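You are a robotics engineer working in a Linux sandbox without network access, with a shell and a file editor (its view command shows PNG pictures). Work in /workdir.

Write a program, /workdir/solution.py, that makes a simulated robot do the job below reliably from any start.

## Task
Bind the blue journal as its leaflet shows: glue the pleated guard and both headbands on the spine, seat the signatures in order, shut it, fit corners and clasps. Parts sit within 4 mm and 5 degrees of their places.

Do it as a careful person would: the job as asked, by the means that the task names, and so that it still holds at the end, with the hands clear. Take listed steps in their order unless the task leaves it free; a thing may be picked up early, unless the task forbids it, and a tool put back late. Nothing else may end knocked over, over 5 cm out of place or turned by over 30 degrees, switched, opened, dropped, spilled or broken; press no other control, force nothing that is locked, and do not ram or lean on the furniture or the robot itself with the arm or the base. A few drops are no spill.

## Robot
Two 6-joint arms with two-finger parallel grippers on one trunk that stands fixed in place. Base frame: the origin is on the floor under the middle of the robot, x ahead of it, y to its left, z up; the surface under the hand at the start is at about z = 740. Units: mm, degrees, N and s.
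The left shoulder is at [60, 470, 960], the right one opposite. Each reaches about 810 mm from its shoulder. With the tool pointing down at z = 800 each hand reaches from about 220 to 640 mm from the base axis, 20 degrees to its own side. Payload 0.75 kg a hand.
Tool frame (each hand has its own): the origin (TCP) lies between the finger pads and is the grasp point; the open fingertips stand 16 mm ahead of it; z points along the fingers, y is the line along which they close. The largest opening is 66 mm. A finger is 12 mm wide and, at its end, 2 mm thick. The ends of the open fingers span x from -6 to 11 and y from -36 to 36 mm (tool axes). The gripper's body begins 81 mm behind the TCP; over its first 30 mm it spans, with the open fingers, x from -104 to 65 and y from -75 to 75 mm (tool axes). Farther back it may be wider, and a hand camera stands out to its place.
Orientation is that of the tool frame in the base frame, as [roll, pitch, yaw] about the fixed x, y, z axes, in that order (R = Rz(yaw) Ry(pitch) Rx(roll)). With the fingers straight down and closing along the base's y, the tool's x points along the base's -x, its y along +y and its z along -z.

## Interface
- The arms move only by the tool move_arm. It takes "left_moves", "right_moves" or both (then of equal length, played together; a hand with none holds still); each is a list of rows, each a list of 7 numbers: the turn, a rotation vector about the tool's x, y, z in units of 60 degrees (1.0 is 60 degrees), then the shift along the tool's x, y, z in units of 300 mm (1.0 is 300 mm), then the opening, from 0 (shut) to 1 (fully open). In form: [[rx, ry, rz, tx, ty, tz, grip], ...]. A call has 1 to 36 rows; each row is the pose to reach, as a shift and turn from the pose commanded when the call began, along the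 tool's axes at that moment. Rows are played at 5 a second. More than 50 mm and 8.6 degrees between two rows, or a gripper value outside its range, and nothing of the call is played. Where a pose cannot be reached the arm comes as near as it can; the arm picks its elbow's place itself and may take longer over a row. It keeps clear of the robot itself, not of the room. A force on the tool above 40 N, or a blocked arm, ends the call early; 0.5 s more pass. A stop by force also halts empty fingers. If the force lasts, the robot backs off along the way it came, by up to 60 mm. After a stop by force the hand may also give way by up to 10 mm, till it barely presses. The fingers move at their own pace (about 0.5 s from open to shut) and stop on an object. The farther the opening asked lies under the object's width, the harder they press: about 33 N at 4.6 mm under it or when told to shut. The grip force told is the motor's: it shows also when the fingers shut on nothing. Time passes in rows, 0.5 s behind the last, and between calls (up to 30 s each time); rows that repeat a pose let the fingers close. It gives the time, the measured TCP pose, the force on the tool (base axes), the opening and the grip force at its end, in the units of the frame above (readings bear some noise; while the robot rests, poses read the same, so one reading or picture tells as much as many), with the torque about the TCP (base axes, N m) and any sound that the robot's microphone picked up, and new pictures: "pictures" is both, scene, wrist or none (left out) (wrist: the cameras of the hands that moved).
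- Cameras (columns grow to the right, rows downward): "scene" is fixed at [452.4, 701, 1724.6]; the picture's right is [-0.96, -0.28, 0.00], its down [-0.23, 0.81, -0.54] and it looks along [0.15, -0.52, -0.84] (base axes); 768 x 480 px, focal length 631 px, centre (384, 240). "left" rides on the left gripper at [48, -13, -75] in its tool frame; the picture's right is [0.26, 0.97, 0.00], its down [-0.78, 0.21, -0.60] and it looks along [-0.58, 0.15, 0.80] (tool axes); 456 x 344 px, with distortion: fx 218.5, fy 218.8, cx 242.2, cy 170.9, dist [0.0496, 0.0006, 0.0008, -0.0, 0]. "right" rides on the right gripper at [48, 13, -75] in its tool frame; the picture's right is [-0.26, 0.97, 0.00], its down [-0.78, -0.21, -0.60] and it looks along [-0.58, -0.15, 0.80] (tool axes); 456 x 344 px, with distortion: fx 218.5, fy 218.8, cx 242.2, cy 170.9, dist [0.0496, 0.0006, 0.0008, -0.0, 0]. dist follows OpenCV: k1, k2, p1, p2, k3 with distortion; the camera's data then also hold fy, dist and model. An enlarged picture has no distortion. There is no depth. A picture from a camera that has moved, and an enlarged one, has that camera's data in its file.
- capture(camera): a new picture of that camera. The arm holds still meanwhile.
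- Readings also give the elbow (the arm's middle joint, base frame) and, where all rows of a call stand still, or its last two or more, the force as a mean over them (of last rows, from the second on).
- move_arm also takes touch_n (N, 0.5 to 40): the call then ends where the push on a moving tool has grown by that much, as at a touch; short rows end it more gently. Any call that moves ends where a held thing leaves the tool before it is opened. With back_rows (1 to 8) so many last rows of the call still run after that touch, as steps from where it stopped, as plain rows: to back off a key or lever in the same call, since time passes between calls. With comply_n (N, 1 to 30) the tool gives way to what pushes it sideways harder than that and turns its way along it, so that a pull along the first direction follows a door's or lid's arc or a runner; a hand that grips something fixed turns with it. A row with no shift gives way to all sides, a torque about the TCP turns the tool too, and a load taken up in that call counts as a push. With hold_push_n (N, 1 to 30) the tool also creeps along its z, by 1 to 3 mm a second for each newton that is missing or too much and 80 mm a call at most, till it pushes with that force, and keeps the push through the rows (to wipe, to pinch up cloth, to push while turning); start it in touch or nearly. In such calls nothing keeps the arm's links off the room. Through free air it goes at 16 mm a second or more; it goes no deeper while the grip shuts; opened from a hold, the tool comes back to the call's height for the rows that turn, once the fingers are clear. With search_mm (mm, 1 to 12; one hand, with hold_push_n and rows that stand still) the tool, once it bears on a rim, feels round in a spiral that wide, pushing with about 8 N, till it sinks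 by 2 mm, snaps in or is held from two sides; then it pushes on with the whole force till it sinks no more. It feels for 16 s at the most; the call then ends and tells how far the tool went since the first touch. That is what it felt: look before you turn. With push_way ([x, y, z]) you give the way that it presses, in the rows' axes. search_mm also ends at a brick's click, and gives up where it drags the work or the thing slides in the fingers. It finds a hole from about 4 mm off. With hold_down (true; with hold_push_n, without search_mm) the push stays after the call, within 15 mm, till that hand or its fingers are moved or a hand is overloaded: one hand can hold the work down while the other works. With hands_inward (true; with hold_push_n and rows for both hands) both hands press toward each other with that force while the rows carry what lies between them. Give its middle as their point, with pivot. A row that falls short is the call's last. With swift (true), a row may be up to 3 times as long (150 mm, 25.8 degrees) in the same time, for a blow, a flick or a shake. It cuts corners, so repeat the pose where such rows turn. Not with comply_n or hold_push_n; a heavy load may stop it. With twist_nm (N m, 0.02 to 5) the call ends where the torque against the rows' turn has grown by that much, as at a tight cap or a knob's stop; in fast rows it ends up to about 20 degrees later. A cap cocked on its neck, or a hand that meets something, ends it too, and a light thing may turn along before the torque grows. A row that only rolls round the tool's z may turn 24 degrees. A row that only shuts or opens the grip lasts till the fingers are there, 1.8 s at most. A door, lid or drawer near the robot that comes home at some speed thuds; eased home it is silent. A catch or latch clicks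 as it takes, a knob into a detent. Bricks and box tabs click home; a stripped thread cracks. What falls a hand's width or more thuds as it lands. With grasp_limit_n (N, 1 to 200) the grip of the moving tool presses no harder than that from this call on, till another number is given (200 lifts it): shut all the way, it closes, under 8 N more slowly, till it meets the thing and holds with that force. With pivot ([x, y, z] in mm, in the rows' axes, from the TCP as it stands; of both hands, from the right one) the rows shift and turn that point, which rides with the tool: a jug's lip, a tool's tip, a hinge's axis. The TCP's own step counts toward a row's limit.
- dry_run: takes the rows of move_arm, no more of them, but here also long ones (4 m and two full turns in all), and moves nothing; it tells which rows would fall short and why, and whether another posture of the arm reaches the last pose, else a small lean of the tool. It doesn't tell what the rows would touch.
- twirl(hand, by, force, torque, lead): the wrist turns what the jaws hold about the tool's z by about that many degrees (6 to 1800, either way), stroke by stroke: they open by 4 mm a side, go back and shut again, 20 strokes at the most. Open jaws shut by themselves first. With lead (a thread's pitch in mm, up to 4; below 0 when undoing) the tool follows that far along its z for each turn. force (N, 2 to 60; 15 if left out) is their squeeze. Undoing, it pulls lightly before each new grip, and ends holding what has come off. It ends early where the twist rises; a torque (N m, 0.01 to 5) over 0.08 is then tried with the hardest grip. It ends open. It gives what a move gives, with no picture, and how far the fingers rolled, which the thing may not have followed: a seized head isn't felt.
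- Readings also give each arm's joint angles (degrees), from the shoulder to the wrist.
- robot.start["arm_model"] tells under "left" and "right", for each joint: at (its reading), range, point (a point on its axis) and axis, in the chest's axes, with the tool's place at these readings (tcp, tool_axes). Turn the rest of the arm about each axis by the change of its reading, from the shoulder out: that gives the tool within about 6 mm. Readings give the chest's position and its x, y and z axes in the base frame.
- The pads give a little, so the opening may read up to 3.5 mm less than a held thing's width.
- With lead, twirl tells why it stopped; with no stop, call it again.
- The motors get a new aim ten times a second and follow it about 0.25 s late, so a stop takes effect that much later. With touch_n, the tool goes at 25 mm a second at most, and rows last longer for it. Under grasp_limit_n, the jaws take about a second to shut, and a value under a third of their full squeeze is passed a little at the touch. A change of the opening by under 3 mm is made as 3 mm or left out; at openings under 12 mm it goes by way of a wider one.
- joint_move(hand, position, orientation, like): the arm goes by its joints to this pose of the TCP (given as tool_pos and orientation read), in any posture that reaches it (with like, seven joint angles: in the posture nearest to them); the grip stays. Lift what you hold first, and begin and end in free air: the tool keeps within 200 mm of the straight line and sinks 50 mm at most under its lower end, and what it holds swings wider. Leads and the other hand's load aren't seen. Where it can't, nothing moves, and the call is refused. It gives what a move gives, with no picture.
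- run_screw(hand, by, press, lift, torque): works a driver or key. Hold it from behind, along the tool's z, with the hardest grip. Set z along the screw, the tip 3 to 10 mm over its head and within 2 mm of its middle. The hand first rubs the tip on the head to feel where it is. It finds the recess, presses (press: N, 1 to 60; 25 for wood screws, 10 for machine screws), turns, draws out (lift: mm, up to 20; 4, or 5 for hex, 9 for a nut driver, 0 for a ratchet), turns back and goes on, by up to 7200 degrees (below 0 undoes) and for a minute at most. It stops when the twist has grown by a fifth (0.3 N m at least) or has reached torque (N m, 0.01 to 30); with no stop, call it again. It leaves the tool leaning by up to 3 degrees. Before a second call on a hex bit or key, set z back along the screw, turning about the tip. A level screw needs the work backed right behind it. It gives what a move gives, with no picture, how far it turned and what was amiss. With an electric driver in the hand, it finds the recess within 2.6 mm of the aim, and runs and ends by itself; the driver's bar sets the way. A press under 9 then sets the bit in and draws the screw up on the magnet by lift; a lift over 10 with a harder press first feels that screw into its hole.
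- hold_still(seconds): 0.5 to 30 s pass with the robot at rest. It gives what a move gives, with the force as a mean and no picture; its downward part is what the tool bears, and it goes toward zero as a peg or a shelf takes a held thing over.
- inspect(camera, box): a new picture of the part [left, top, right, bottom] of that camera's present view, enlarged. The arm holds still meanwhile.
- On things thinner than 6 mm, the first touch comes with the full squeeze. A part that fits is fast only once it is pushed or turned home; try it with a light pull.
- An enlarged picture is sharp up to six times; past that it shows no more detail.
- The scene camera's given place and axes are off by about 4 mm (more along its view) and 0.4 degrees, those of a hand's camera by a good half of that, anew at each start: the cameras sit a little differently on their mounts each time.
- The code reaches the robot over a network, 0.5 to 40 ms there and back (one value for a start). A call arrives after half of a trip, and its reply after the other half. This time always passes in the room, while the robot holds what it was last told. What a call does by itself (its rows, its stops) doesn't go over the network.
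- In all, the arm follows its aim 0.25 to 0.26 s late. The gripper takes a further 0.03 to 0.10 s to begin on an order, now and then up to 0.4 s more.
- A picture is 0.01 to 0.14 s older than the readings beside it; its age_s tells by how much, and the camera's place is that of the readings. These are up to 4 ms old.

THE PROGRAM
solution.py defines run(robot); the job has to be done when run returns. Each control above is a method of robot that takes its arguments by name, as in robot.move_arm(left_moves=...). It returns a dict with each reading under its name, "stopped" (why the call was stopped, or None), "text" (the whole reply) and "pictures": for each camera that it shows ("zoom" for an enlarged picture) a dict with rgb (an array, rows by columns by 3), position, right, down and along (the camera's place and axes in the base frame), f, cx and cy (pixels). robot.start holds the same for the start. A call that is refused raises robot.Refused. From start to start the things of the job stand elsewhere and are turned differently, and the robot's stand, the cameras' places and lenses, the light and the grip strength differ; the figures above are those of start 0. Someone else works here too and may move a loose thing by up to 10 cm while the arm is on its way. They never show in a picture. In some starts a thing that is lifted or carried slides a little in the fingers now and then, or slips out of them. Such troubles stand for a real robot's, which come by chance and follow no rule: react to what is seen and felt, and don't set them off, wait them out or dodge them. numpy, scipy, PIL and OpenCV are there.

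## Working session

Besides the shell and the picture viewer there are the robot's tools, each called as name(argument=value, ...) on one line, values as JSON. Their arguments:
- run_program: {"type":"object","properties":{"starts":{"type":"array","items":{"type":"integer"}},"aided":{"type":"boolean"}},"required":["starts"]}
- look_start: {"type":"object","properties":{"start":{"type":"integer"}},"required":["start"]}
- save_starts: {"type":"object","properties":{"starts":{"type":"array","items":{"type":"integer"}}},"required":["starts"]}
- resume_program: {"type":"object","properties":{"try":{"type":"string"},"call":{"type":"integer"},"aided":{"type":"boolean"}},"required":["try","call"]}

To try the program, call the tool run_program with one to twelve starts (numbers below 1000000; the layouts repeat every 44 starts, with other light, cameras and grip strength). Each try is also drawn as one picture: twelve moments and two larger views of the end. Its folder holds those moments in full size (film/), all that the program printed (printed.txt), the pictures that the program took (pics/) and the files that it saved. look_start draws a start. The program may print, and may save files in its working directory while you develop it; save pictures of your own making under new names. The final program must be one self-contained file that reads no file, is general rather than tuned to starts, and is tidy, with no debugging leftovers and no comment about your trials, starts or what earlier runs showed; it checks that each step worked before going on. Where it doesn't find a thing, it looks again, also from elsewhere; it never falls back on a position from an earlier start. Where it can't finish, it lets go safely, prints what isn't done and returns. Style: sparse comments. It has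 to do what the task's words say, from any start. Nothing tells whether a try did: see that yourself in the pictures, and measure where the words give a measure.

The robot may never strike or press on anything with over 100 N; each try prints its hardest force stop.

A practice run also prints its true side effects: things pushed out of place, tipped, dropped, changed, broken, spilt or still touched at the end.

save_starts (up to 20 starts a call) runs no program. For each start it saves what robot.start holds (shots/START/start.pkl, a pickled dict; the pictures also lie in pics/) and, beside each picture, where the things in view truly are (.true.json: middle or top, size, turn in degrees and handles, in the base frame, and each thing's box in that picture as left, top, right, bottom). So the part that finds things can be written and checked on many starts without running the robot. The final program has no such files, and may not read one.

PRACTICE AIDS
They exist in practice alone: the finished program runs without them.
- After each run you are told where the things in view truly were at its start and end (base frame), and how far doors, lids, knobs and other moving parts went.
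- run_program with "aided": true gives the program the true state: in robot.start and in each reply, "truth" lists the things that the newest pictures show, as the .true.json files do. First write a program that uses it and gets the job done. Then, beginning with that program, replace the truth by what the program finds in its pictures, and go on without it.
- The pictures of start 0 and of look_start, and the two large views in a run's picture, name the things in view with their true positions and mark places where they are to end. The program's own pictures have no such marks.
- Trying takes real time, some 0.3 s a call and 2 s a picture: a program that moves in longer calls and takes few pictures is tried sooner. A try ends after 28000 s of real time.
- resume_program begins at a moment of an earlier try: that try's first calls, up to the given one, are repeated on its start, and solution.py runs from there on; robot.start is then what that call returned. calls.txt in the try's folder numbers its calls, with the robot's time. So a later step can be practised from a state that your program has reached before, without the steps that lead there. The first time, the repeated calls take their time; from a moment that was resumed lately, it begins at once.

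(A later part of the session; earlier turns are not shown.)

```bash
cd /workdir && cat src/a_geom.py src/b_fit.py
```

```text
from collections import namedtuple
from itertools import product

import cv2
import numpy as np
from scipy.spatial import ConvexHull
from scipy.spatial.transform import Rotation

X, Y, Z = np.eye(3)
DOWN = np.diag([-1.0, 1.0, -1.0])


def rot(v):
    return cv2.Rodrigues(np.radians(np.asarray(v, float)))[0]


def rotvec(R):
    return Rotation.from_matrix(R).as_rotvec(degrees=True)


def pose(p=(0, 0, 0), R=None):
    T = np.eye(4)
    T[:3, 3] = p
    if R is not None:
        T[:3, :3] = R
    return T


def above(T, height):
    return pose(height * Z) @ T


def inv(T):
    return pose(-T[:3, :3].T @ T[:3, 3], T[:3, :3].T)


def apply(T, p):
    return np.asarray(p, float) @ T[:3, :3].T + T[:3, 3]


def unit(v):
    return v / (np.linalg.norm(v, axis=-1, keepdims=True) + 1e-12)


def nudge(T, d):
    """T shifted by d[:3] (mm) and turned about its own origin by d[3:] (degrees), both in base axes."""
    return pose(T[:3, 3] + d[:3], rot(d[3:]) @ T[:3, :3])


def gap_between(A, B):
    """The nudge that takes B to A."""
    return np.r_[A[:3, 3] - B[:3, 3], rotvec(A[:3, :3] @ B[:3, :3].T)]


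def heading(T):
    return np.degrees(np.arctan2(T[1, 0] - T[0, 1], T[0, 0] + T[1, 1]))


def spread(mm, deg):
    return np.diag(np.r_[np.broadcast_to(mm, 3), np.broadcast_to(deg, 3)].astype(float) ** 2)


def turned(cov, R):
    both = np.kron(np.eye(2), R)
    return both @ cov @ both.T


def lever(r):
    """How points at r from an origin move with a nudge."""
    r = np.radians(np.asarray(r, float))
    J = np.zeros(r.shape[:-1] + (3, 6))
    J[..., :3] = np.eye(3)
    J[..., 3], J[..., 4], J[..., 5] = np.cross(X, r), np.cross(Y, r), np.cross(Z, r)
    return J


def carry(r):
    """How a nudge of one frame shows in a frame fixed to it at r."""
    return np.vstack([lever(r), np.eye(6)[3:]])


# ---------------------------------------------------------------- matching models to pictures

COLOUR = dict(cream=(232, 210, 180), lining=(215, 195, 170), navy=(58, 56, 95), brown=(140, 85, 58),
              green=(70, 125, 75), wood=(205, 160, 105), block=(190, 135, 85), mat=(85, 110, 85),
              grey=(115, 105, 95), steel=(135, 125, 115), brass=(205, 150, 35), black=(28, 25, 22),
              paper=(190, 165, 125), stripe=(200, 125, 115), cloth=(165, 145, 125), white=(225, 215, 205),
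              cork=(165, 110, 65), red=(165, 45, 45), yellow=(195, 160, 45), blue=(45, 85, 150),
              purple=(90, 50, 130), ink=(120, 105, 90))
STUFF = list(COLOUR)
TONE = np.array([[1 / 3, 1 / 3, 1 / 3], [0.6, 0.6, -1.2], [1.3, -1.3, 0]], np.float32)


def tone(rgb):
    """Log brightness, yellowness and redness."""
    return np.log(np.asarray(rgb, np.float32) + 14) @ TONE.T


STUFF_TONE = tone(list(COLOUR.values()))


class Shape:
    """A union of convex solids, each given as (points, stuff[, weight of its edges])."""

    def __init__(self, solids, step=0.5):
        planes, pts, dirs, order, weight, probes = [], [], [], [], [], []
        for solid in solids:
            corners, w = np.asarray(solid[0], float), solid[2] if len(solid) > 2 else 1.0
            hull = ConvexHull(corners)
            eq = hull.equations
            planes.append(eq[np.unique(eq.round(3) + 0.0, axis=0, return_index=True)[1]])
            for i, (tri, beside) in enumerate(zip(hull.simplices, hull.neighbors)):
                for k, j in enumerate(beside):
                    if j > i and eq[i, :3] @ eq[j, :3] < 0.999:
                        a, b = corners[np.delete(tri, k)]
                        length = np.linalg.norm(b - a)
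                        probes.append(np.linspace(a, b, int(length / 2.5) + 2))
                        n = max(int(length / step), 1) if w else 0
                        pts.append(a + np.outer((np.arange(n) + 0.5) / max(n, 1), b - a))
                        dirs.append(np.tile((b - a) / max(n, 1), (n, 1)))
                        order.append(np.arange(n) - n // 2)
                        weight.append(np.full(n, w))
        most = max(map(len, planes))
        self.planes = np.array([np.vstack([p] + [p[:1]] * (most - len(p))) for p in planes], np.float32)
        self.stuff = np.array([STUFF.index(s[1]) for s in solids])
        self.corners = np.vstack([s[0] for s in solids])
        self.low, self.high = self.corners.min(0), self.corners.max(0)
        self.boxes = np.array([(np.min(s[0], 0), np.max(s[0], 0)) for s in solids])
        self.pts, self.dirs, self.order, self.weight, self.probes = map(np.concatenate, (pts, dirs, order, weight, probes))
        self.middle, self.radius = (self.low + self.high) / 2, np.linalg.norm(self.high - self.low) / 2

    def distance(self, p, most):
        """How near the nearest of the points comes, up to most; below 0 it is inside."""
        p = p[((p > self.low - most) & (p < self.high + most)).all(1)]
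        for planes, (low, high) in zip(self.planes, self.boxes) if len(p) else ():
            outside = np.maximum(low - p, p - high)
            near = outside.max(1) < most
            if near.any():
                d = (p[near] @ planes[:, :3].T + planes[:, 3]).max(1)
                most = min(most, np.where(d > 0, np.maximum(d, np.linalg.norm(outside[near].clip(0), axis=1)), d).min())
        return most

    def cast(self, eye, rays):
        """Distance, normal and stuff of the first hit of each ray."""
        depth, normal, stuff = np.full(len(rays), np.inf), np.zeros((len(rays), 3)), np.full(len(rays), -1)
        safe = np.where(np.abs(rays) < 1e-9, 1e-9, rays)
        a, b = (self.low - 0.1 - eye) / safe, (self.high + 0.1 - eye) / safe
        near = np.flatnonzero(np.maximum(a, b).min(1) > np.maximum(np.minimum(a, b).max(1), 0))
        if len(near):
            faces = self.planes.transpose(1, 0, 2)
            slope = faces[..., :3] @ rays[near].T.astype(np.float32) + np.float32(1e-12)
            t = -(faces[..., :3] @ eye + faces[..., 3]).astype(np.float32)[..., None] / slope
            entry = np.where(slope < 0, t, -np.inf)
            first = entry.max(0)
            first[(first > np.where(slope > 0, t, np.inf).min(0)) | (first < 0)] = np.inf
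            k, i = first.argmin(0), np.arange(len(near))
            depth[near], stuff[near] = first[k, i], self.stuff[k]
            normal[near] = self.planes[k, entry[:, k, i].argmax(0), :3]
        return depth, normal, stuff


class Frame:
    """Something with a pose: its own, or one relative to a parent."""

    def __init__(self, T=None, parent=None):
        self.parent, self.local = parent, np.eye(4)
        if T is not None:
            self.T = T

    @property
    def T(self):
        return self.local if self.parent is None else self.parent.T @ self.local

    @T.setter
    def T(self, T):
        self.local = T if self.parent is None else inv(self.parent.T) @ T

    @property
    def p(self):
        return self.T[:3, 3]

    @property
    def R(self):
        return self.T[:3, :3]

    def attach(self, parent):
        T = self.T
        self.parent = parent
        self.T = T

    def rides(self, other):
        return self is other or (self.parent is not None and self.parent.rides(other))


class Body(Frame):
    def __init__(self, name, shape, T=None, parent=None):
        super().__init__(T, parent)
        self.name, self.shape = name, shape
        # How unsure its pose is, in the parent's axes, and how much that grows from one look to the next.
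        self.cov = self.play = None

    @property
    def corners(self):
        return apply(self.T, self.shape.corners)

    @property
    def middle(self):
        return apply(self.T, self.shape.middle)


def clearance(these, those, most=25.0):
    """The least distance between two lists of (shape, pose), up to most."""
    for a, A in these:
        back = inv(A)
        for b, B in those:
            D = back @ B
            centre = apply(D, b.middle)
            if np.linalg.norm(np.maximum(a.low - centre, centre - a.high).clip(0)) < b.radius + most:
                most = b.distance(apply(inv(D), a.probes), most)
                most = a.distance(apply(D, b.probes), most) if b is not TABLE else most
            if most < -1:
                return most
    return most


class View:
    """A picture without distortion, taken from a camera frame."""

    def __init__(self, picture, camera):
        self.camera, self.f = camera, picture['f']
        self.centre = np.array([picture['cx'], picture['cy']]) - 0.5
        self.rgb = np.ascontiguousarray(picture['rgb'])
        self.size = np.array(self.rgb.shape[1::-1])
        self.smooth = cv2.GaussianBlur(self.rgb.astype(np.float32), (0, 0), 0.8)
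        self.maps = {}

    def project(self, p):
        v = apply(inv(self.camera.T), p)
        return self.centre + self.f * v[..., :2] / np.maximum(v[..., 2:], 1e-3), v[..., 2]

    def rays(self, uv):
        xy = (np.asarray(uv, float) - self.centre) / self.f
        return unit(np.concatenate([xy, np.ones_like(xy[..., :1])], -1)) @ self.camera.R.T

    def on_plane(self, uv, z):
        d = self.rays(uv)
        return self.camera.p + d * (z - self.camera.p[2]) / d[..., 2:]

    def inside(self, uv, margin=0):
        return ((uv >= margin) & (uv <= self.size - 1 - margin)).all(-1)

    def sample(self, uv):
        uv = uv.astype(np.float32)
        return cv2.remap(self.smooth, uv[..., 0], uv[..., 1], cv2.INTER_LINEAR, borderMode=cv2.BORDER_REPLICATE)

    def cast(self, bodies, uv):
        rays, n = self.rays(uv), len(uv)
        depth, normal, stuff, owner = np.full(n, np.inf), np.zeros((n, 3)), np.full(n, -1), np.full(n, -1)
        for i, body in enumerate(bodies):
            T = body.T
            d, m, s = body.shape.cast(apply(inv(T), self.camera.p), rays @ T[:3, :3])
            hit = d < depth
            depth[hit], normal[hit], stuff[hit], owner[hit] = d[hit], m[hit] @ T[:3, :3].T, s[hit], i
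        return depth, normal, stuff, owner

    def motion(self, p, body, frame):
        """How the picture of a body's points moves with a nudge of the frame."""
        sign = float(body.rides(frame)) - float(self.camera.rides(frame))
        if not sign:
            return np.zeros((len(p), 2, 6))
        R = self.camera.R
        v = (p - self.camera.p) @ R
        flow = (R.T[:2] - v[:, :2, None] / v[:, 2:, None] * R[:, 2]) * (self.f / v[:, 2, None, None])
        return sign * flow @ lever(p - frame.p)

    def response(self, direction, change, blur):
        """A half-size map of how near each pixel is to an edge of that direction and change of tone."""
        if 'slope' not in self.maps:
            small = tone(cv2.resize(self.smooth, tuple(self.size // 2), interpolation=cv2.INTER_AREA))
            self.maps['slope'] = [cv2.Scharr(small, -1, a, 1 - a, scale=1 / 16) for a in (1, 0)]
        key = (direction, change)
        if key not in self.maps:
            gx, gy = self.maps['slope']
            c, s = np.float32(np.cos(direction * np.pi / 8)), np.float32(np.sin(direction * np.pi / 8))
            self.maps[key] = edge_score(c * gx + s * gy, c * gy - s * gx, unit(np.float32(change)) * 0.9)
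        if key + (blur,) not in self.maps:
            wide = cv2.dilate(self.maps[key], np.ones((2 * (blur // 2) + 1,) * 2, np.uint8))
            self.maps[key + (blur,)] = cv2.GaussianBlur(wide, (0, 0), 0.4 + blur / 2)
        return self.maps[key + (blur,)]


def edge_score(across, along, change):
    """0 to 1 for gradients of tone; change is the expected direction, as long as it is certain."""
    a2, b2 = np.einsum('...i,...i', across, across), np.einsum('...i,...i', along, along)
    a = np.sqrt(a2) + 1e-6
    sure = np.sqrt(np.einsum('...i,...i', change, change)) + 1e-6
    agree = np.clip(np.einsum('...i,...i', across, change) / (a * sure) * 1.2 + 0.25, 0, 1)
    return (a2 / (a2 + 0.015) * (a2 / (a2 + 2 * b2 + 1e-6)) * (1 - sure + sure * agree)).astype(np.float32)


class Edges:
    """Points on the edges of a body that a view should show."""

    def __init__(self, view, body, world, most=260, margin=4):
        self.view, self.body = view, body
        shape, T = body.shape, body.T
        p = apply(T, shape.pts)
        uv, z = view.project(p)
        i = np.flatnonzero((z > 20) & view.inside(uv, margin))
        step = view.project(p[i] + shape.dirs[i] @ T[:3, :3].T)[0] - uv[i]
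        length = np.linalg.norm(step, axis=1) + 1e-6
        self.spacing = max(3.0, length.sum() / (4 * most))
        keep = shape.order[i] % np.maximum(np.round(self.spacing / length), 1) == 0
        i, normal = i[keep], unit(step[keep])[:, ::-1] * [1, -1]
        far = np.linalg.norm(p[i] - view.camera.p, axis=1)
        keep = view.cast([body], uv[i])[0] > far - 0.25
        i, normal, far = i[keep], normal[keep], far[keep]
        bodies = [body] + [b for b in world if b is not body]
        hits = view.cast(bodies, np.vstack([uv[i] - 1.3 * normal, uv[i] + 1.3 * normal]))
        depth, faces, stuff, owner = (a.reshape((2, len(i)) + a.shape[1:]) for a in hits)
        depth = np.minimum(depth, 1e4)
        crease = np.einsum('ij,ij->i', faces[0], faces[1]) < 0.8
        jump = np.abs(depth[0] - depth[1]) > 3 + 12 * far / view.f
        differs = stuff[0] != stuff[1]
        hidden = ((owner > 0) & (depth < far - 0.5 - 3 * far / view.f)).any(0)
        keep = (crease | jump | differs) & ~hidden & (owner == 0).any(0)
        tones = STUFF_TONE[stuff] + np.log(0.62 + 0.38 * np.maximum(faces[..., 2], -0.3))[..., None] * X
        change = np.where((stuff >= 0).all(0)[:, None], tones[1] - tones[0], 0)
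        change[(stuff == STUFF.index('brass')).any(0) & (stuff != STUFF.index('black')).all(0), 0] *= 0.2
        black = stuff == STUFF.index('black')
        change[black[0] ^ black[1]] = np.where(black[0], 2.0, -2.0)[black[0] ^ black[1], None] * X
        size = np.linalg.norm(change, axis=1, keepdims=True)
        keep &= ~black.all(0)
        i = i[keep]
        self.local, self.normal = shape.pts[i], normal[keep]
        self.change = (unit(change) * np.clip((size - 0.3) / 0.4, 0, 0.95))[keep].astype(np.float32)
        self.weight = shape.weight[i] * np.where(differs, 1, 0.5)[keep]
        self.n, self.kinds = len(i), None

    def points(self):
        return apply(self.body.T, self.local)

    def tally(self, u, v, blur):
        """The summed edge response of the points, for each column of their places u, v in the picture."""
        if self.kinds is None:
            turn = np.round(np.arctan2(self.normal[:, 1], self.normal[:, 0]) * 8 / np.pi).astype(int) % 16
            sure = np.linalg.norm(self.change, axis=1, keepdims=True) > 0.45
            change = (np.round(1.2 * unit(self.change)) * sure * np.where(turn < 8, 1, -1)[:, None]).astype(int)
            self.kinds = np.unique(np.c_[turn % 8, change], axis=0, return_inverse=True)
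        score = 0
        for k, kind in enumerate(self.kinds[0]):
            mine = self.kinds[1].ravel() == k
            chart = self.view.response(kind[0], tuple(kind[1:]), int(np.clip(blur / 2, 1, 6)))
            x, y = (np.float32(a[mine]) / 2 - 0.25 for a in (u, v))
            score = score + self.weight[mine] @ cv2.remap(chart, x, y, cv2.INTER_NEAREST, borderValue=0.2)
        return score

    def measure(self, reach):
        """Finds the likeliest edges along each normal."""
        view, t = self.view, np.arange(-reach - 2, reach + 3)
        self.uv = view.project(self.points())[0]
        line = self.uv[:, None] + t[:, None] * self.normal[:, None]
        side = 1.5 * (self.normal[:, ::-1] * [1, -1])[:, None]
        a, mid, b = (view.sample(line + k * side) for k in (-1, 0, 1))
        rgb = (a + mid + b) / 3
        across = (rgb[:, 2:] - rgb[:, :-2]) / (rgb[:, 1:-1] + 14) @ TONE.T
        along = ((b - a) / (rgb + 14))[:, 1:-1] @ TONE.T / 1.5
        score = edge_score(1.6 * across, 1.6 * along, self.change[:, None]) * view.inside(line[:, 1:-1], 1)
        level = cv2.blur(rgb, (7, 1))[:, 1:-1]
        steep = np.linalg.norm((rgb[:, 2:] - rgb[:, :-2]) / (level.mean(-1, keepdims=True) + 200) @ TONE.T, axis=-1)
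        lo, top, hi = steep[:, :-2], steep[:, 1:-1], steep[:, 2:]
        score = np.where((top >= lo) & (top > hi), score[:, 1:-1], 0)
        place = t[2:-2] + np.clip(0.5 * (hi - lo) / np.maximum(2 * top - lo - hi, 1e-9), -0.5, 0.5)
        best = np.argsort(-score, 1)[:, :6]
        self.place, self.score = np.take_along_axis(place, best, 1), np.take_along_axis(score, best, 1)

    def match(self, width):
        """Offsets to the measured edges and how far each is to be trusted."""
        moved = np.einsum('ij,ij->i', self.view.project(self.points())[0] - self.uv, self.normal)
        off = self.place - moved[:, None]
        w = self.score ** 2 * np.exp(-0.5 * (off / width) ** 2)
        total = w.sum(1)
        return (w * off).sum(1) / (total + 1e-9), total / (total + 0.08)


def outline(views, bodies, world, most=260, margin=4):
    found = (Edges(v, b, world, most, margin) for v in views for b in bodies)
    return [e for e in found if e.n > 2]


def search(views, bodies, world, frame, cov, tries=1500, rounds=4):
    """Moves the frame, within cov, to where the edges of the bodies lie on edges in the views."""
    rng = np.random.default_rng(0)
    parts = [(e, e.view.project(e.points())[0], e.view.motion(e.points(), e.body, frame)) for e in outline(views, bodies, world, 130)]
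    parts = [(e, np.float32(uv[..., None]), np.float32(J)) for e, uv, J in parts if J.any()]
    if not parts:
        return 0.0
    total = sum(e.weight.sum() for e, _, _ in parts)
    precision = np.linalg.inv(cov + 1e-9 * np.eye(6))
    root = np.linalg.cholesky(cov + 1e-9 * np.eye(6))
    seeds = np.zeros((1, 6))
    for k in range(rounds):
        scale = 0.42 ** k
        d = seeds[rng.integers(len(seeds), size=tries)] + scale * rng.normal(size=(tries, 6)) @ root.T
        d[:len(seeds)] = seeds
        score = -0.004 * np.einsum('ij,jk,ik->i', d, precision, d)
        for e, uv, J in parts:
            at = uv + (J.reshape(-1, 6) @ np.float32(d.T)).reshape(-1, 2, tries)
            score += e.tally(at[:, 0], at[:, 1], 0.22 * scale * np.sqrt(((J @ root) ** 2).sum((1, 2)).mean())) / total
        seeds = d[np.argsort(-score)[:30 if k == 0 else 10]]
    frame.T = nudge(frame.T, seeds[0])
    return score.max()


def scan(view, bodies, world, frame, radius, step, yaws):
    """Tries the frame at each place of a level grid and each turn; gives (score, pose) of the best place for each turn."""
    start, found = frame.T, []
    grid = np.array([(x, y, 0) for x, y in product(np.arange(-radius, radius + 1, step), repeat=2) if np.hypot(x, y) <= radius])
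    shifts = np.float32(grid @ view.camera.R)
    blur = 0.8 * step * view.f / np.linalg.norm(frame.p - view.camera.p)
    for yaw in yaws:
        frame.T = nudge(start, np.r_[0, 0, 0, yaw * Z])
        score, total = np.zeros(len(grid)), 1e-6
        for e in outline([view], bodies, world, 110):
            v = np.float32(apply(inv(view.camera.T), e.points()))[:, None] + shifts
            u, w = (view.centre[k] + view.f * v[..., k] / np.maximum(v[..., 2], 1) for k in (0, 1))
            score += e.tally(u, w, blur)
            total += e.weight.sum()
        found.append((score.max() / total, pose(grid[score.argmax()]) @ frame.T))
    frame.T = start
    return sorted(found, key=lambda option: -option[0])


def refine(views, bodies, world, priors, widths=(4, 2, 1.2), noise=0.7):
    """Fits the frames in priors {frame: (pose, covariance)}; gives their covariances and each body's share of found edges."""
    frames = list(priors)
    means = [T if f.parent is None else inv(f.parent.T) @ T for f, (T, _) in priors.items()]
    base = np.zeros((6 * len(frames),) * 2)
    for k, f in enumerate(frames):
        base[6 * k:6 * k + 6, 6 * k:6 * k + 6] = np.linalg.inv(priors[f][1] + 1e-8 * np.eye(6))
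    info, edges = base, []
    for stage, width in enumerate(widths):
        if stage != 1 or width > 2.5:
            edges = outline(views, bodies, world)
            for e in edges:
                e.measure(int(2.5 * width + 3))
        for _ in range(4):
            pull = [gap_between(T if f.parent is None else f.parent.T @ T, f.T) for f, T in zip(frames, means)]
            info, push = base.copy(), base @ np.concatenate(pull)
            for e in edges:
                off, trust = e.match(width)
                p = e.points()
                J = np.hstack([np.einsum('ij,ijk->ik', e.normal, e.view.motion(p, e.body, f)) for f in frames])
                w = trust * e.weight * min(e.spacing / 25, 1) / max(noise, width / 2) ** 2
                info += J.T @ (J * w[:, None])
                push += J.T @ (w * off)
            step = np.linalg.solve(info, push).reshape(-1, 6)
            for f, d in zip(frames, step):
                f.T = nudge(f.T, d)
    cov = np.linalg.inv(info)
    return Fit({f: cov[6 * k:6 * k + 6, 6 * k:6 * k + 6] for k, f in enumerate(frames)}, edges)


class Fit:
    def __init__(self, cov, edges):
        self.cov, self.edges = cov, edges

    def share(self, bodies=None, view=None):
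        """The part of the expected edges that was found, and their length in pixels."""
        got = total = 0.0
        for e in self.edges:
            if (bodies is None or e.body in bodies) and view in (None, e.view):
                got += (e.weight * e.match(1.0)[1]).sum() * e.spacing
                total += e.weight.sum() * e.spacing
        return got / (total + 1e-9), total
```

```bash
cd /workdir && cat src/c_models.py src/d_kin.py src/e_hand.py
```

```text
# ---------------------------------------------------------------- the parts (mm)

def box(x, y, z):
    return np.array([(a, b, c) for a in span(x) for b in span(y) for c in span(z)], float)


def span(a):
    return (-a, a) if np.isscalar(a) else a


def prism(profile, axis, ends):
    return np.array([np.insert(np.array(p, float), axis, e) for p in profile for e in span(ends)])


def drum(radii, heights, centre=(0, 0)):
    turn = np.arange(20) * np.pi / 10
    return np.array([(centre[0] + r * np.cos(a), centre[1] + r * np.sin(a), z)
                     for r, z in zip(np.broadcast_to(radii, len(heights)), heights) for a in turn])


def cover_shape(label):
    """The hinge is the x axis; the open cover lies along +y with its inner face at z = 0."""
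    solids = [(box(85, (0, 112), (-4, 0)), 'navy'), (box(80.3, (3, 107.5), (0, 0.1)), 'cream')]
    solids += [(box((x - 11, x + 11), (90.5, 112.3), (-4.3, 0.3)), 'brown') for x in (-32, 32)]
    if label:
        solids.append((box(33.2, (25.1, 75), (0.1, 0.2)), 'green', 0.5))
    return Shape(solids, 1)


def signature_shape(colour):
    tab = TAB[colour]
    return Shape([(prism([(-1, 0), (1, 0), (1.85, 3), (1.85, 90), (-1.85, 90), (-1.85, 3)], 0, 73), 'paper'),
                  (box((tab - 10, tab + 10), 2.4, (81, 105)), colour, 2)])


def palm_shape(side):
    """The gripper's body, its two cameras and the wrist."""
    sizes = [((-26, 24), 75, (-105, -81)), ((-36, 24), 30, (-160, -100)), ((-104, -30), 26, (-140, -88)),
             ((24, 65), (-1 * side, -25 * side), (-100, -72)), (26, 30, (-230, -150))]
    return Shape([(box(*size), 'black', 0) for size in sizes])


# The binding board's origin is the top of the spine where the case lies in the middle of its block.
LEVEL, DECK, MAT = 774.0, -26.0, -34.0
RACK, STANDS, HOLDER = (198, 236, 274, 312, 350), (-285, -345), (65, -335)
ORDER = ('red', 'yellow', 'green', 'blue', 'purple')
TAB = {colour: 24 * (k - 2) for k, colour in enumerate(ORDER)}
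PITCH = 7.2

TABLE = Shape([(box((-400, 600), 900, (MAT - 30, MAT)), 'mat', 0)])
BOARD = Shape([(box((-162, 122), 390, (-32, DECK)), 'wood', 0.5), (box(95, 100, (DECK, -4)), 'block', 0.5),
               (drum(24, (DECK, 20), HOLDER), 'cork', 0.5)]
              + [(box((-60, 40), (y + 3 * w, y + 9 * w), (DECK, -4.5)), 'cork', 0.3) for y in RACK for w in (1, -1)]
              + [(box((-140, -50), (y - 2, y + 2), (DECK, 14)), 'steel') for y in STANDS], 1)
SPINE = Shape([(box(85, 23, (-4, 0)), 'navy'), (box(83.4, 21.1, (0, 0.1)), 'lining')], 1)
FRONT, BACK = cover_shape(True), cover_shape(False)
SIGNATURES = {colour: signature_shape(colour) for colour in ORDER}
GUARD = Shape([(box(75.5, 18.7, (0, 2)), 'grey')] + [(box((73.7 * w, 75.5 * w), 18.7, (0, 15)), 'grey') for w in (1, -1)]
              + [(prism([(y - 0.7, 0), (y + 0.7, 0), (y + 0.7, 15.2), (y, 19.2), (y - 0.7, 15.2)], 0, 75.5), 'grey')
                 for y in PITCH * (np.arange(6) - 2.5)])
BAND = Shape([(box(4, 18, (0, 12)), 'cloth'),
              (prism([(4 * np.cos(a), 12 + 4 * np.sin(a)) for a in np.radians(np.arange(0, 181, 30))], 1, 18), 'stripe')])
CLASP = Shape([(box(7.9, 28.9, (0, 1.4)), 'brass'), (drum((4.5, 4.5, 2.7), (1.4, 2.4, 4.4)), 'brass', 0)]
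              + [(prism(np.array(leg) * [w, 1], 0, 7.9), 'brass') for w in (1, -1)
                 for leg in ([(28.9, 0), (27.5, 0), (27.5, -14.9), (28.9, -14.9)],
                             [(28.9, -14.9), (27.5, -14.9), (29.1, -19.3), (29.9, -19.3)])])
CORNER = Shape([(box((-24, 1.6), 3.42, (0, 1.2)), 'brass'), (box((0, 1.6), 3.42, (-24, 0)), 'brass')]
               + [(np.array([(x, w * (y - t), z) for t in (0, 1) for x, y, z in
                             ((0, 3.42, 0), (-24, 3.42, 0), (-22, 3.6, -4), (-2, 4.5, -24), (-0.5, 4.5, -24))]), 'brass')
                  for w in (1, -1)])
BOTTLE = Shape([(drum((10, 17, 17), (31, 37, 105)), 'white'), (drum(9.5, (17, 31)), 'green'), (drum((1.3, 3.7), (0, 17)), 'green')])

LIMB = Shape([(box(48, 48, (-40, 335)), 'black', 0)])
BLADE = np.array([(8.7, -0.1, 16), (-1, -0.1, 16), (8.7, 2.15, 16), (-1, 2.15, 16), (18, 4.5, -30), (18, 22.3, -30),
                  (-26.6, 7.05, -55), (-26.6, 22, -55)])
HEEL = np.array([(x, y, z) for x, z in ((16, -30), (27.5, -46), (27.5, -53), (20, -59), (20, -81), (-24, -81), (-24, -52))
                 for y in (1.6 - z / 10, 26)])
FINGERS = [Shape([(BLADE * [1, way, 1], 'black'), (HEEL * [1, way, 1], 'black', 0)]) for way in (1, -1)]


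# ---------------------------------------------------------------- arm kinematics

UPPER, CRANK, FORE, REACH = 305.8, 11.22, 300.0, 199.7
SIDE = {'left': 1, 'right': -1}


def shoulder(side):
    return np.array([60.0, 470.0 * side, 960.0])


def limbs(side, q):
    """The poses of the upper arm and the forearm."""
    waist = rot(-side * q[0] * Z)
    upper = pose(shoulder(side), waist @ rot((q[1] + CRANK) * Y))
    return upper, pose(apply(upper, UPPER * Z), waist @ rot((q[1] + q[2]) * Y))


def forward(side, q):
    """The tool's pose, and its nudge per degree of each of the six joints."""
    (s, waist), (elbow, fore) = ((T[:3, 3], T[:3, :3]) for T in limbs(side, q))
    wrist = elbow + fore[:, 2] * FORE
    rolled = fore @ rot(-side * q[3] * Z)
    R = rolled @ rot(q[4] * Y) @ rot(-side * q[5] * Z)
    p = wrist + R[:, 2] * REACH
    axes = np.array([-side * Z, waist[:, 1], waist[:, 1], -side * fore[:, 2], rolled[:, 1], -side * R[:, 2]])
    arms = np.radians(p - np.array([s, s, elbow, wrist, wrist, wrist]))
    return pose(p, R), np.c_[np.cross(axes, arms), axes].T


def stretch(side, T):
    return np.linalg.norm(T[:3, 3] - T[:3, 2] * REACH - shoulder(side))


def inverse(side, T):
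    d = T[:3, 3] - T[:3, 2] * REACH - shoulder(side)
    r = min(np.linalg.norm(d), UPPER + FORE - 0.01)
    around, fall = np.degrees([np.arctan2(d[1], d[0]), np.arccos(d[2] / np.linalg.norm(d))])
    a, b = np.degrees(np.arccos([(UPPER ** 2 + r * r - FORE ** 2) / (2 * UPPER * r),
                                 (FORE ** 2 + r * r - UPPER ** 2) / (2 * FORE * r)]))
    M = (rot(around * Z) @ rot((fall + b) * Y)).T @ T[:3, :3]
    roll, bend, spin = np.degrees([np.arctan2(M[1, 2], M[0, 2]), np.arccos(np.clip(M[2, 2], -1, 1)),
                                   np.arctan2(M[2, 1], -M[2, 0])])
    return np.array([-side * around, fall - a - CRANK, a + b + CRANK, -side * roll, bend, -side * spin])


# ---------------------------------------------------------------- one arm with its camera

HUB = np.array([450.0, 0.0, 800.0])
DRIFT = spread(0.8, 0.2)
SAG = np.array([0, -1.25, -0.45, 0, 0, 0])
FRICTION = np.array([0.18, 0.9, 0.25, 0.08, 0.08, 0.2])
SLACK = np.array([0.03, 0.1, 0.05, 0.05, 0.05, 0.05])
STIFFNESS = np.array([13, 81, 69, 3, 11, 3])
PINCH = np.array([3.85, 0, 11.0])
PLAY = np.array([0.3, 0.3, 0.3, 0.4, 0.4, 0.5])
LOWEST, HIGHEST = np.array([-170, -90, 5, -165, 16, -170]), np.array([170, 68, 170, 165, 122, 170])


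class Trouble(Exception):
    pass


def picture_pose(picture):
    axes = np.array([picture['right'], picture['down'], picture['along']]).T
    return pose(picture['position'], Rotation.from_matrix(axes).as_matrix())


def between(A, B, t):
    return nudge(A, t * gap_between(B, A))


class Hand:
    """Keeps the tool's true pose from the motor readings and a running calibration."""

    def __init__(self, robot, name):
        self.robot, self.name, self.side = robot, name, SIDE[name]
        self.tool = Frame()
        self.camera = Frame(parent=self.tool)
        self.fingers = [Body('finger', shape, parent=self.tool) for shape in FINGERS]
        self.palm = Body('palm', palm_shape(self.side), parent=self.tool)
        self.limbs = [Body('arm', LIMB), Body('arm', LIMB)]
        # Joint offsets, error of the base, and what neither explains.
        self.state = np.zeros(18)
        self.cov = np.zeros((18, 18))
        self.cov[:6, :6] = np.diag(np.square([2.0, 1.0, 1.0, 4.0, 2.0, 3.0]))
        self.cov[6:12, 6:12], self.cov[12:, 12:] = spread(7, 0.5), DRIFT
        self.leads = np.array([SAG - FRICTION, SAG + FRICTION])
        self.way, self.run, self.practised = np.zeros((3, 6), int)
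        self.q, self.grip, self.held, self.adrift, self.mate = None, 1.0, None, True, None
        self.update(robot.start)
        self.camera.local = inv(self.told) @ picture_pose(robot.start['pictures'][name])
        self.goal, self.order = self.q, self.q + SAG
        self.aim = forward(self.side, self.order)[0]

    def read(self, reply):
        self.update(reply)
        self.mate.update(reply)

    def update(self, reply):
        get = lambda key: np.array(reply[f'{self.name}_{key}'], float)
        self.reply, self.force, self.gap = reply, get('force'), float(get('finger_gap'))
        self.moment, self.squeeze = get('moment'), float(get('gripper_force'))
        self.told = pose(get('tool_pos'), Rotation.from_euler('xyz', get('orientation'), degrees=True).as_matrix())
        q = np.delete(get('joint angles'), 2)
        T, J = forward(self.side, q)
        q = q + np.linalg.solve(J.T @ J + np.eye(6), J.T @ gap_between(self.told, T))
        if self.q is not None:
            moved = np.abs(q - self.q).max()
            keep = np.exp(-moved / 25 - 0.03 * (moved > 0.08))
            self.state[12:] *= keep
            self.cov[12:] *= keep
            self.cov[:, 12:] *= keep
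            self.cov[12:, 12:] += (1 - keep ** 2) * DRIFT
        self.q = q
        self.tool.T = self.true_pose(q)
        for finger, way in zip(self.fingers, (1, -1)):
            finger.local = pose(way * self.gap / 2 * Y)
        self.limbs[0].T, self.limbs[1].T = limbs(self.side, q)

    def base(self):
        return nudge(pose(HUB), self.state[6:12]) @ pose(-HUB)

    def true_pose(self, q):
        return nudge(self.base() @ forward(self.side, q + self.state[:6])[0], self.state[12:])

    def joints_for(self, T):
        return inverse(self.side, inv(self.base()) @ nudge(T, -self.state[12:])) - self.state[:6]

    def ease(self, T):
        """How far a pose is from the ends of the arm's reach, in mm or degrees; below 0 it can't be reached."""
        q = self.joints_for(T)
        return min(598 - stretch(self.side, inv(self.base()) @ T), 2 * (q - LOWEST).min(), 2 * (HIGHEST - q).min())

    def sensitivity(self):
        return np.hstack([forward(self.side, self.q + self.state[:6])[1], carry(self.tool.p - HUB), np.eye(6)])

    def prior(self):
        H = self.sensitivity()
        return self.true_pose(self.q), H @ self.cov @ H.T

    def learn(self, T, cov):
        """Takes over a pose of the tool that was fitted from self.prior()."""
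        H, before = self.sensitivity(), self.prior()[1]
        gain = self.cov @ H.T @ np.linalg.inv(before)
        for _ in range(3):
            self.state += gain @ gap_between(T, self.true_pose(self.q))
        self.cov = self.cov - gain @ (before - cov) @ gain.T
        self.tool.T = self.true_pose(self.q)

    def solids(self, T, gap):
        """The gripper at that pose and opening, for clearance()."""
        return [(shape, T @ pose(way * gap / 2 * Y)) for shape, way in zip(FINGERS, (1, -1))] + [(self.palm.shape, T)]

    def send(self, order):
        """A joint move; it ends more exactly than rows do and makes the commanded pose a known one."""
        aim = forward(self.side, order)[0]
        angles = Rotation.from_matrix(aim[:3, :3]).as_euler('xyz', degrees=True)
        try:
            self.read(self.robot.joint_move(hand=self.name, position=aim[:3, 3].tolist(), orientation=angles.tolist(),
                                            like=np.insert(order, 2, 0).tolist()))
        except self.robot.Refused:
            return play({self: [order]})
        self.order, self.aim, self.adrift = order, aim, False
        return not self.reply['stopped']

    def orders(self, path):
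        """Commands for a path of joint angles; each joint is led by what sag and friction hold back in its direction."""
        last, orders = self.goal, []
        for q in path:
            going = np.abs(q - last) > SLACK
            way = np.where(going, q > last, self.way)
            self.run = np.where(way == self.way, self.run, 0) + np.abs(q - last) * going
            before, self.way, last = self.lead, way, np.where(going, q, last)
            if not orders:
                orders.append(self.goal + 0.15 * before + 0.85 * self.lead)
            orders.append(q + self.lead)
        self.goal = path[-1]
        return orders

    @property
    def lead(self):
        return self.leads[self.way, np.arange(6)]

    def adapt(self, gain):
        """Corrects the leads by the miss of a move that ended in free air."""
        weight = np.array([1, 1, 1, 2.5, 2.5, 2.5])
        J = forward(self.side, self.q)[1] * weight[:, None] * (self.run > 0.2)
        change = np.linalg.solve(J.T @ J + 2 * np.eye(6), J.T @ (weight * gap_between(self.meant, self.tool.T)))
        change *= gain / max(np.abs(change).max(), 1)
        self.leads += 0.35 * change
        self.leads[self.way, np.arange(6)] += 0.65 * change

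    def arc(self, A, B, speed=30):
        """Joint angles from A to B, by the joints."""
        a, b = self.joints_for(A), self.joints_for(B)
        n = int(max(np.linalg.norm(B[:3, 3] - A[:3, 3]) / speed, np.abs(b - a).max() / 6)) + 2
        t = np.linspace(0, 1, n + 1)[1:]
        return list(a + np.outer(0.5 * t + 0.5 * t * t * (3 - 2 * t), b - a))

    def straight(self, A, B, speed):
        """Joint angles from A to B, on a straight line."""
        d = gap_between(B, A)
        n = int(max(np.linalg.norm(d[:3]) / speed, np.linalg.norm(d[3:]) / 5)) + 1
        return [self.joints_for(between(A, B, (k + 1) / n)) for k in range(n)]

    @property
    def meant(self):
        """Where the last motion was meant to end."""
        return self.true_pose(self.goal)

    def follow(self, path, **options):
        return play({self: self.orders(path)}, **options)

    def line(self, T, speed=12, **options):
        return self.follow(self.straight(self.meant, T, speed), **options)

    def shift(self, d, speed=12, **options):
        return self.line(pose(d) @ self.meant, speed, **options)

    def step(self, T):
        """A short, exact move; joints that turn back take up their friction first."""
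        lead = self.lead
        ready, order = self.orders([self.joints_for(T)])
        if np.abs(self.lead - lead)[:3].max() > 0.6:
            self.send(ready)
        return self.send(order)

    def settle(self, T, run=-12 * Z, tolerance=0.6, tries=4):
        """Comes to T along the vector run; where it misses, it goes back and allows for the miss."""
        for _ in range(tries):
            goal = self.joints_for(T)
            way = goal - self.joints_for(pose(-run) @ T)
            start = goal - np.where(way > 0, 1, -1) * np.maximum(np.abs(way), PLAY)
            self.follow(list(np.linspace(self.goal, start, int(np.abs(start - self.goal).max() / 0.8) + 3)[1:]))
            self.adapt(0.2)
            self.step(T)
            self.adapt(0.9 if np.abs(goal - self.practised).max() > 3 else 0.55)
            self.practised = goal
            miss = gap_between(T, self.tool.T)
            if np.linalg.norm(np.r_[miss[:3] - 0.6 * unit(run) * (miss[:3] @ unit(run)), 0.4 * miss[3:]]) < tolerance:
                break
        return miss

    def press(self, force, at=PINCH, rows=4):
        """Pushes with about that force (base axes) at a point of the tool, by leading the soft joints."""
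        J = lever(self.tool.R @ at) @ forward(self.side, self.q)[1]
        self.goal = self.q
        return self.follow(list(self.q + np.outer(np.arange(1, rows + 1) / rows, J.T @ force / STIFFNESS)))

    def relax(self):
        """Takes the command back to where the arm stands, so that it no longer presses."""
        self.goal, self.run = self.q, np.zeros(6)
        return play({self: [self.q + self.leads.mean(0)] * 2})

    def jaws(self, gap, **options):
        self.grip = float(np.clip(gap / 66, 0, 1))
        return play({self: [self.order] * (6 if options else 3)}, **options)

    def find_mount(self):
        """Finds how the camera sits on the hand from the outline of the fingers."""
        prior = self.camera.T, spread(2.5, 0.25)
        views = [self.picture()] + [self.picture(apply(f.T, box(14, 14, (0, 16)))) for f in self.fingers]
        search(views[:1], self.fingers, self.fingers, self.camera, prior[1])
        return refine(views, self.fingers, self.fingers, {self.camera: prior}).share()[0]

    def picture(self, points=None, margin=8):
        """An enlarged view that holds the points, or the whole view."""
        given = self.robot.start['pictures'][self.name]
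        return zoomed(self.robot, self.name, given, self.camera, points, margin)


def play(orders, **options):
    """Sends joint commands {hand: list}, all of one length, as rows; False if the robot ended the call early."""
    hands = list(orders)
    poses, last = [], np.array([h.order for h in hands])
    for step in np.stack(list(orders.values()), 1):
        d = np.array([gap_between(forward(h.side, a)[0], forward(h.side, b)[0]) for h, a, b in zip(hands, step, last)])
        n = int(max(np.linalg.norm(d[:, :3], axis=1).max() / 42, np.linalg.norm(d[:, 3:], axis=1).max() / 7.5,
                    np.abs(step - last).max() / 9)) + 1
        poses += [[forward(h.side, q)[0] for h, q in zip(hands, last + (step - last) * (k + 1) / n)] for k in range(n)]
        last = step
    for part in np.array_split(np.array(poses), (len(poses) + 21) // 22):
        rows = {h.name + '_moves': [[*(rotvec(D[:3, :3]) / 60).tolist(), *(D[:3, 3] / 300).tolist(), h.grip]
                                    for D in inv(h.aim) @ part[:, k]] for k, h in enumerate(hands)}
        reply = hands[0].robot.move_arm(**rows, **options)
        cut = bool(reply['stopped']) or 'out of reach' in reply['text']
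        hands[0].read(reply)
        for k, h in enumerate(hands):
            h.aim, h.order = part[-1, k], last[k]
            if cut:
                h.goal, h.order, h.adrift = h.q, h.q + h.lead, True
                h.aim = forward(h.side, h.order)[0]
        if cut:
            return False
    return True


def zoomed(robot, name, given, camera, points, margin):
    size = np.array(given['rgb'].shape[1::-1], float)
    middle, half = size / 2, size / 2
    if points is not None:
        v = apply(inv(camera.T), points)
        uv = np.array([given['cx'], given['cy']]) + given['f'] * v[:, :2] / np.maximum(v[:, 2:], 20)
        low, high = np.clip(uv.min(0) - margin, 0, size), np.clip(uv.max(0) + margin, 0, size)
        half = size / 2 * np.clip(((high - low) / size).max(), 1 / 6, 1)
        middle = np.clip((low + high) / 2, half, size - half)
    box_ = [int(round(a)) for a in (*(middle - half), *(middle + half))]
    return View(robot.inspect(camera=name, box=box_)['pictures']['zoom'], camera)
```

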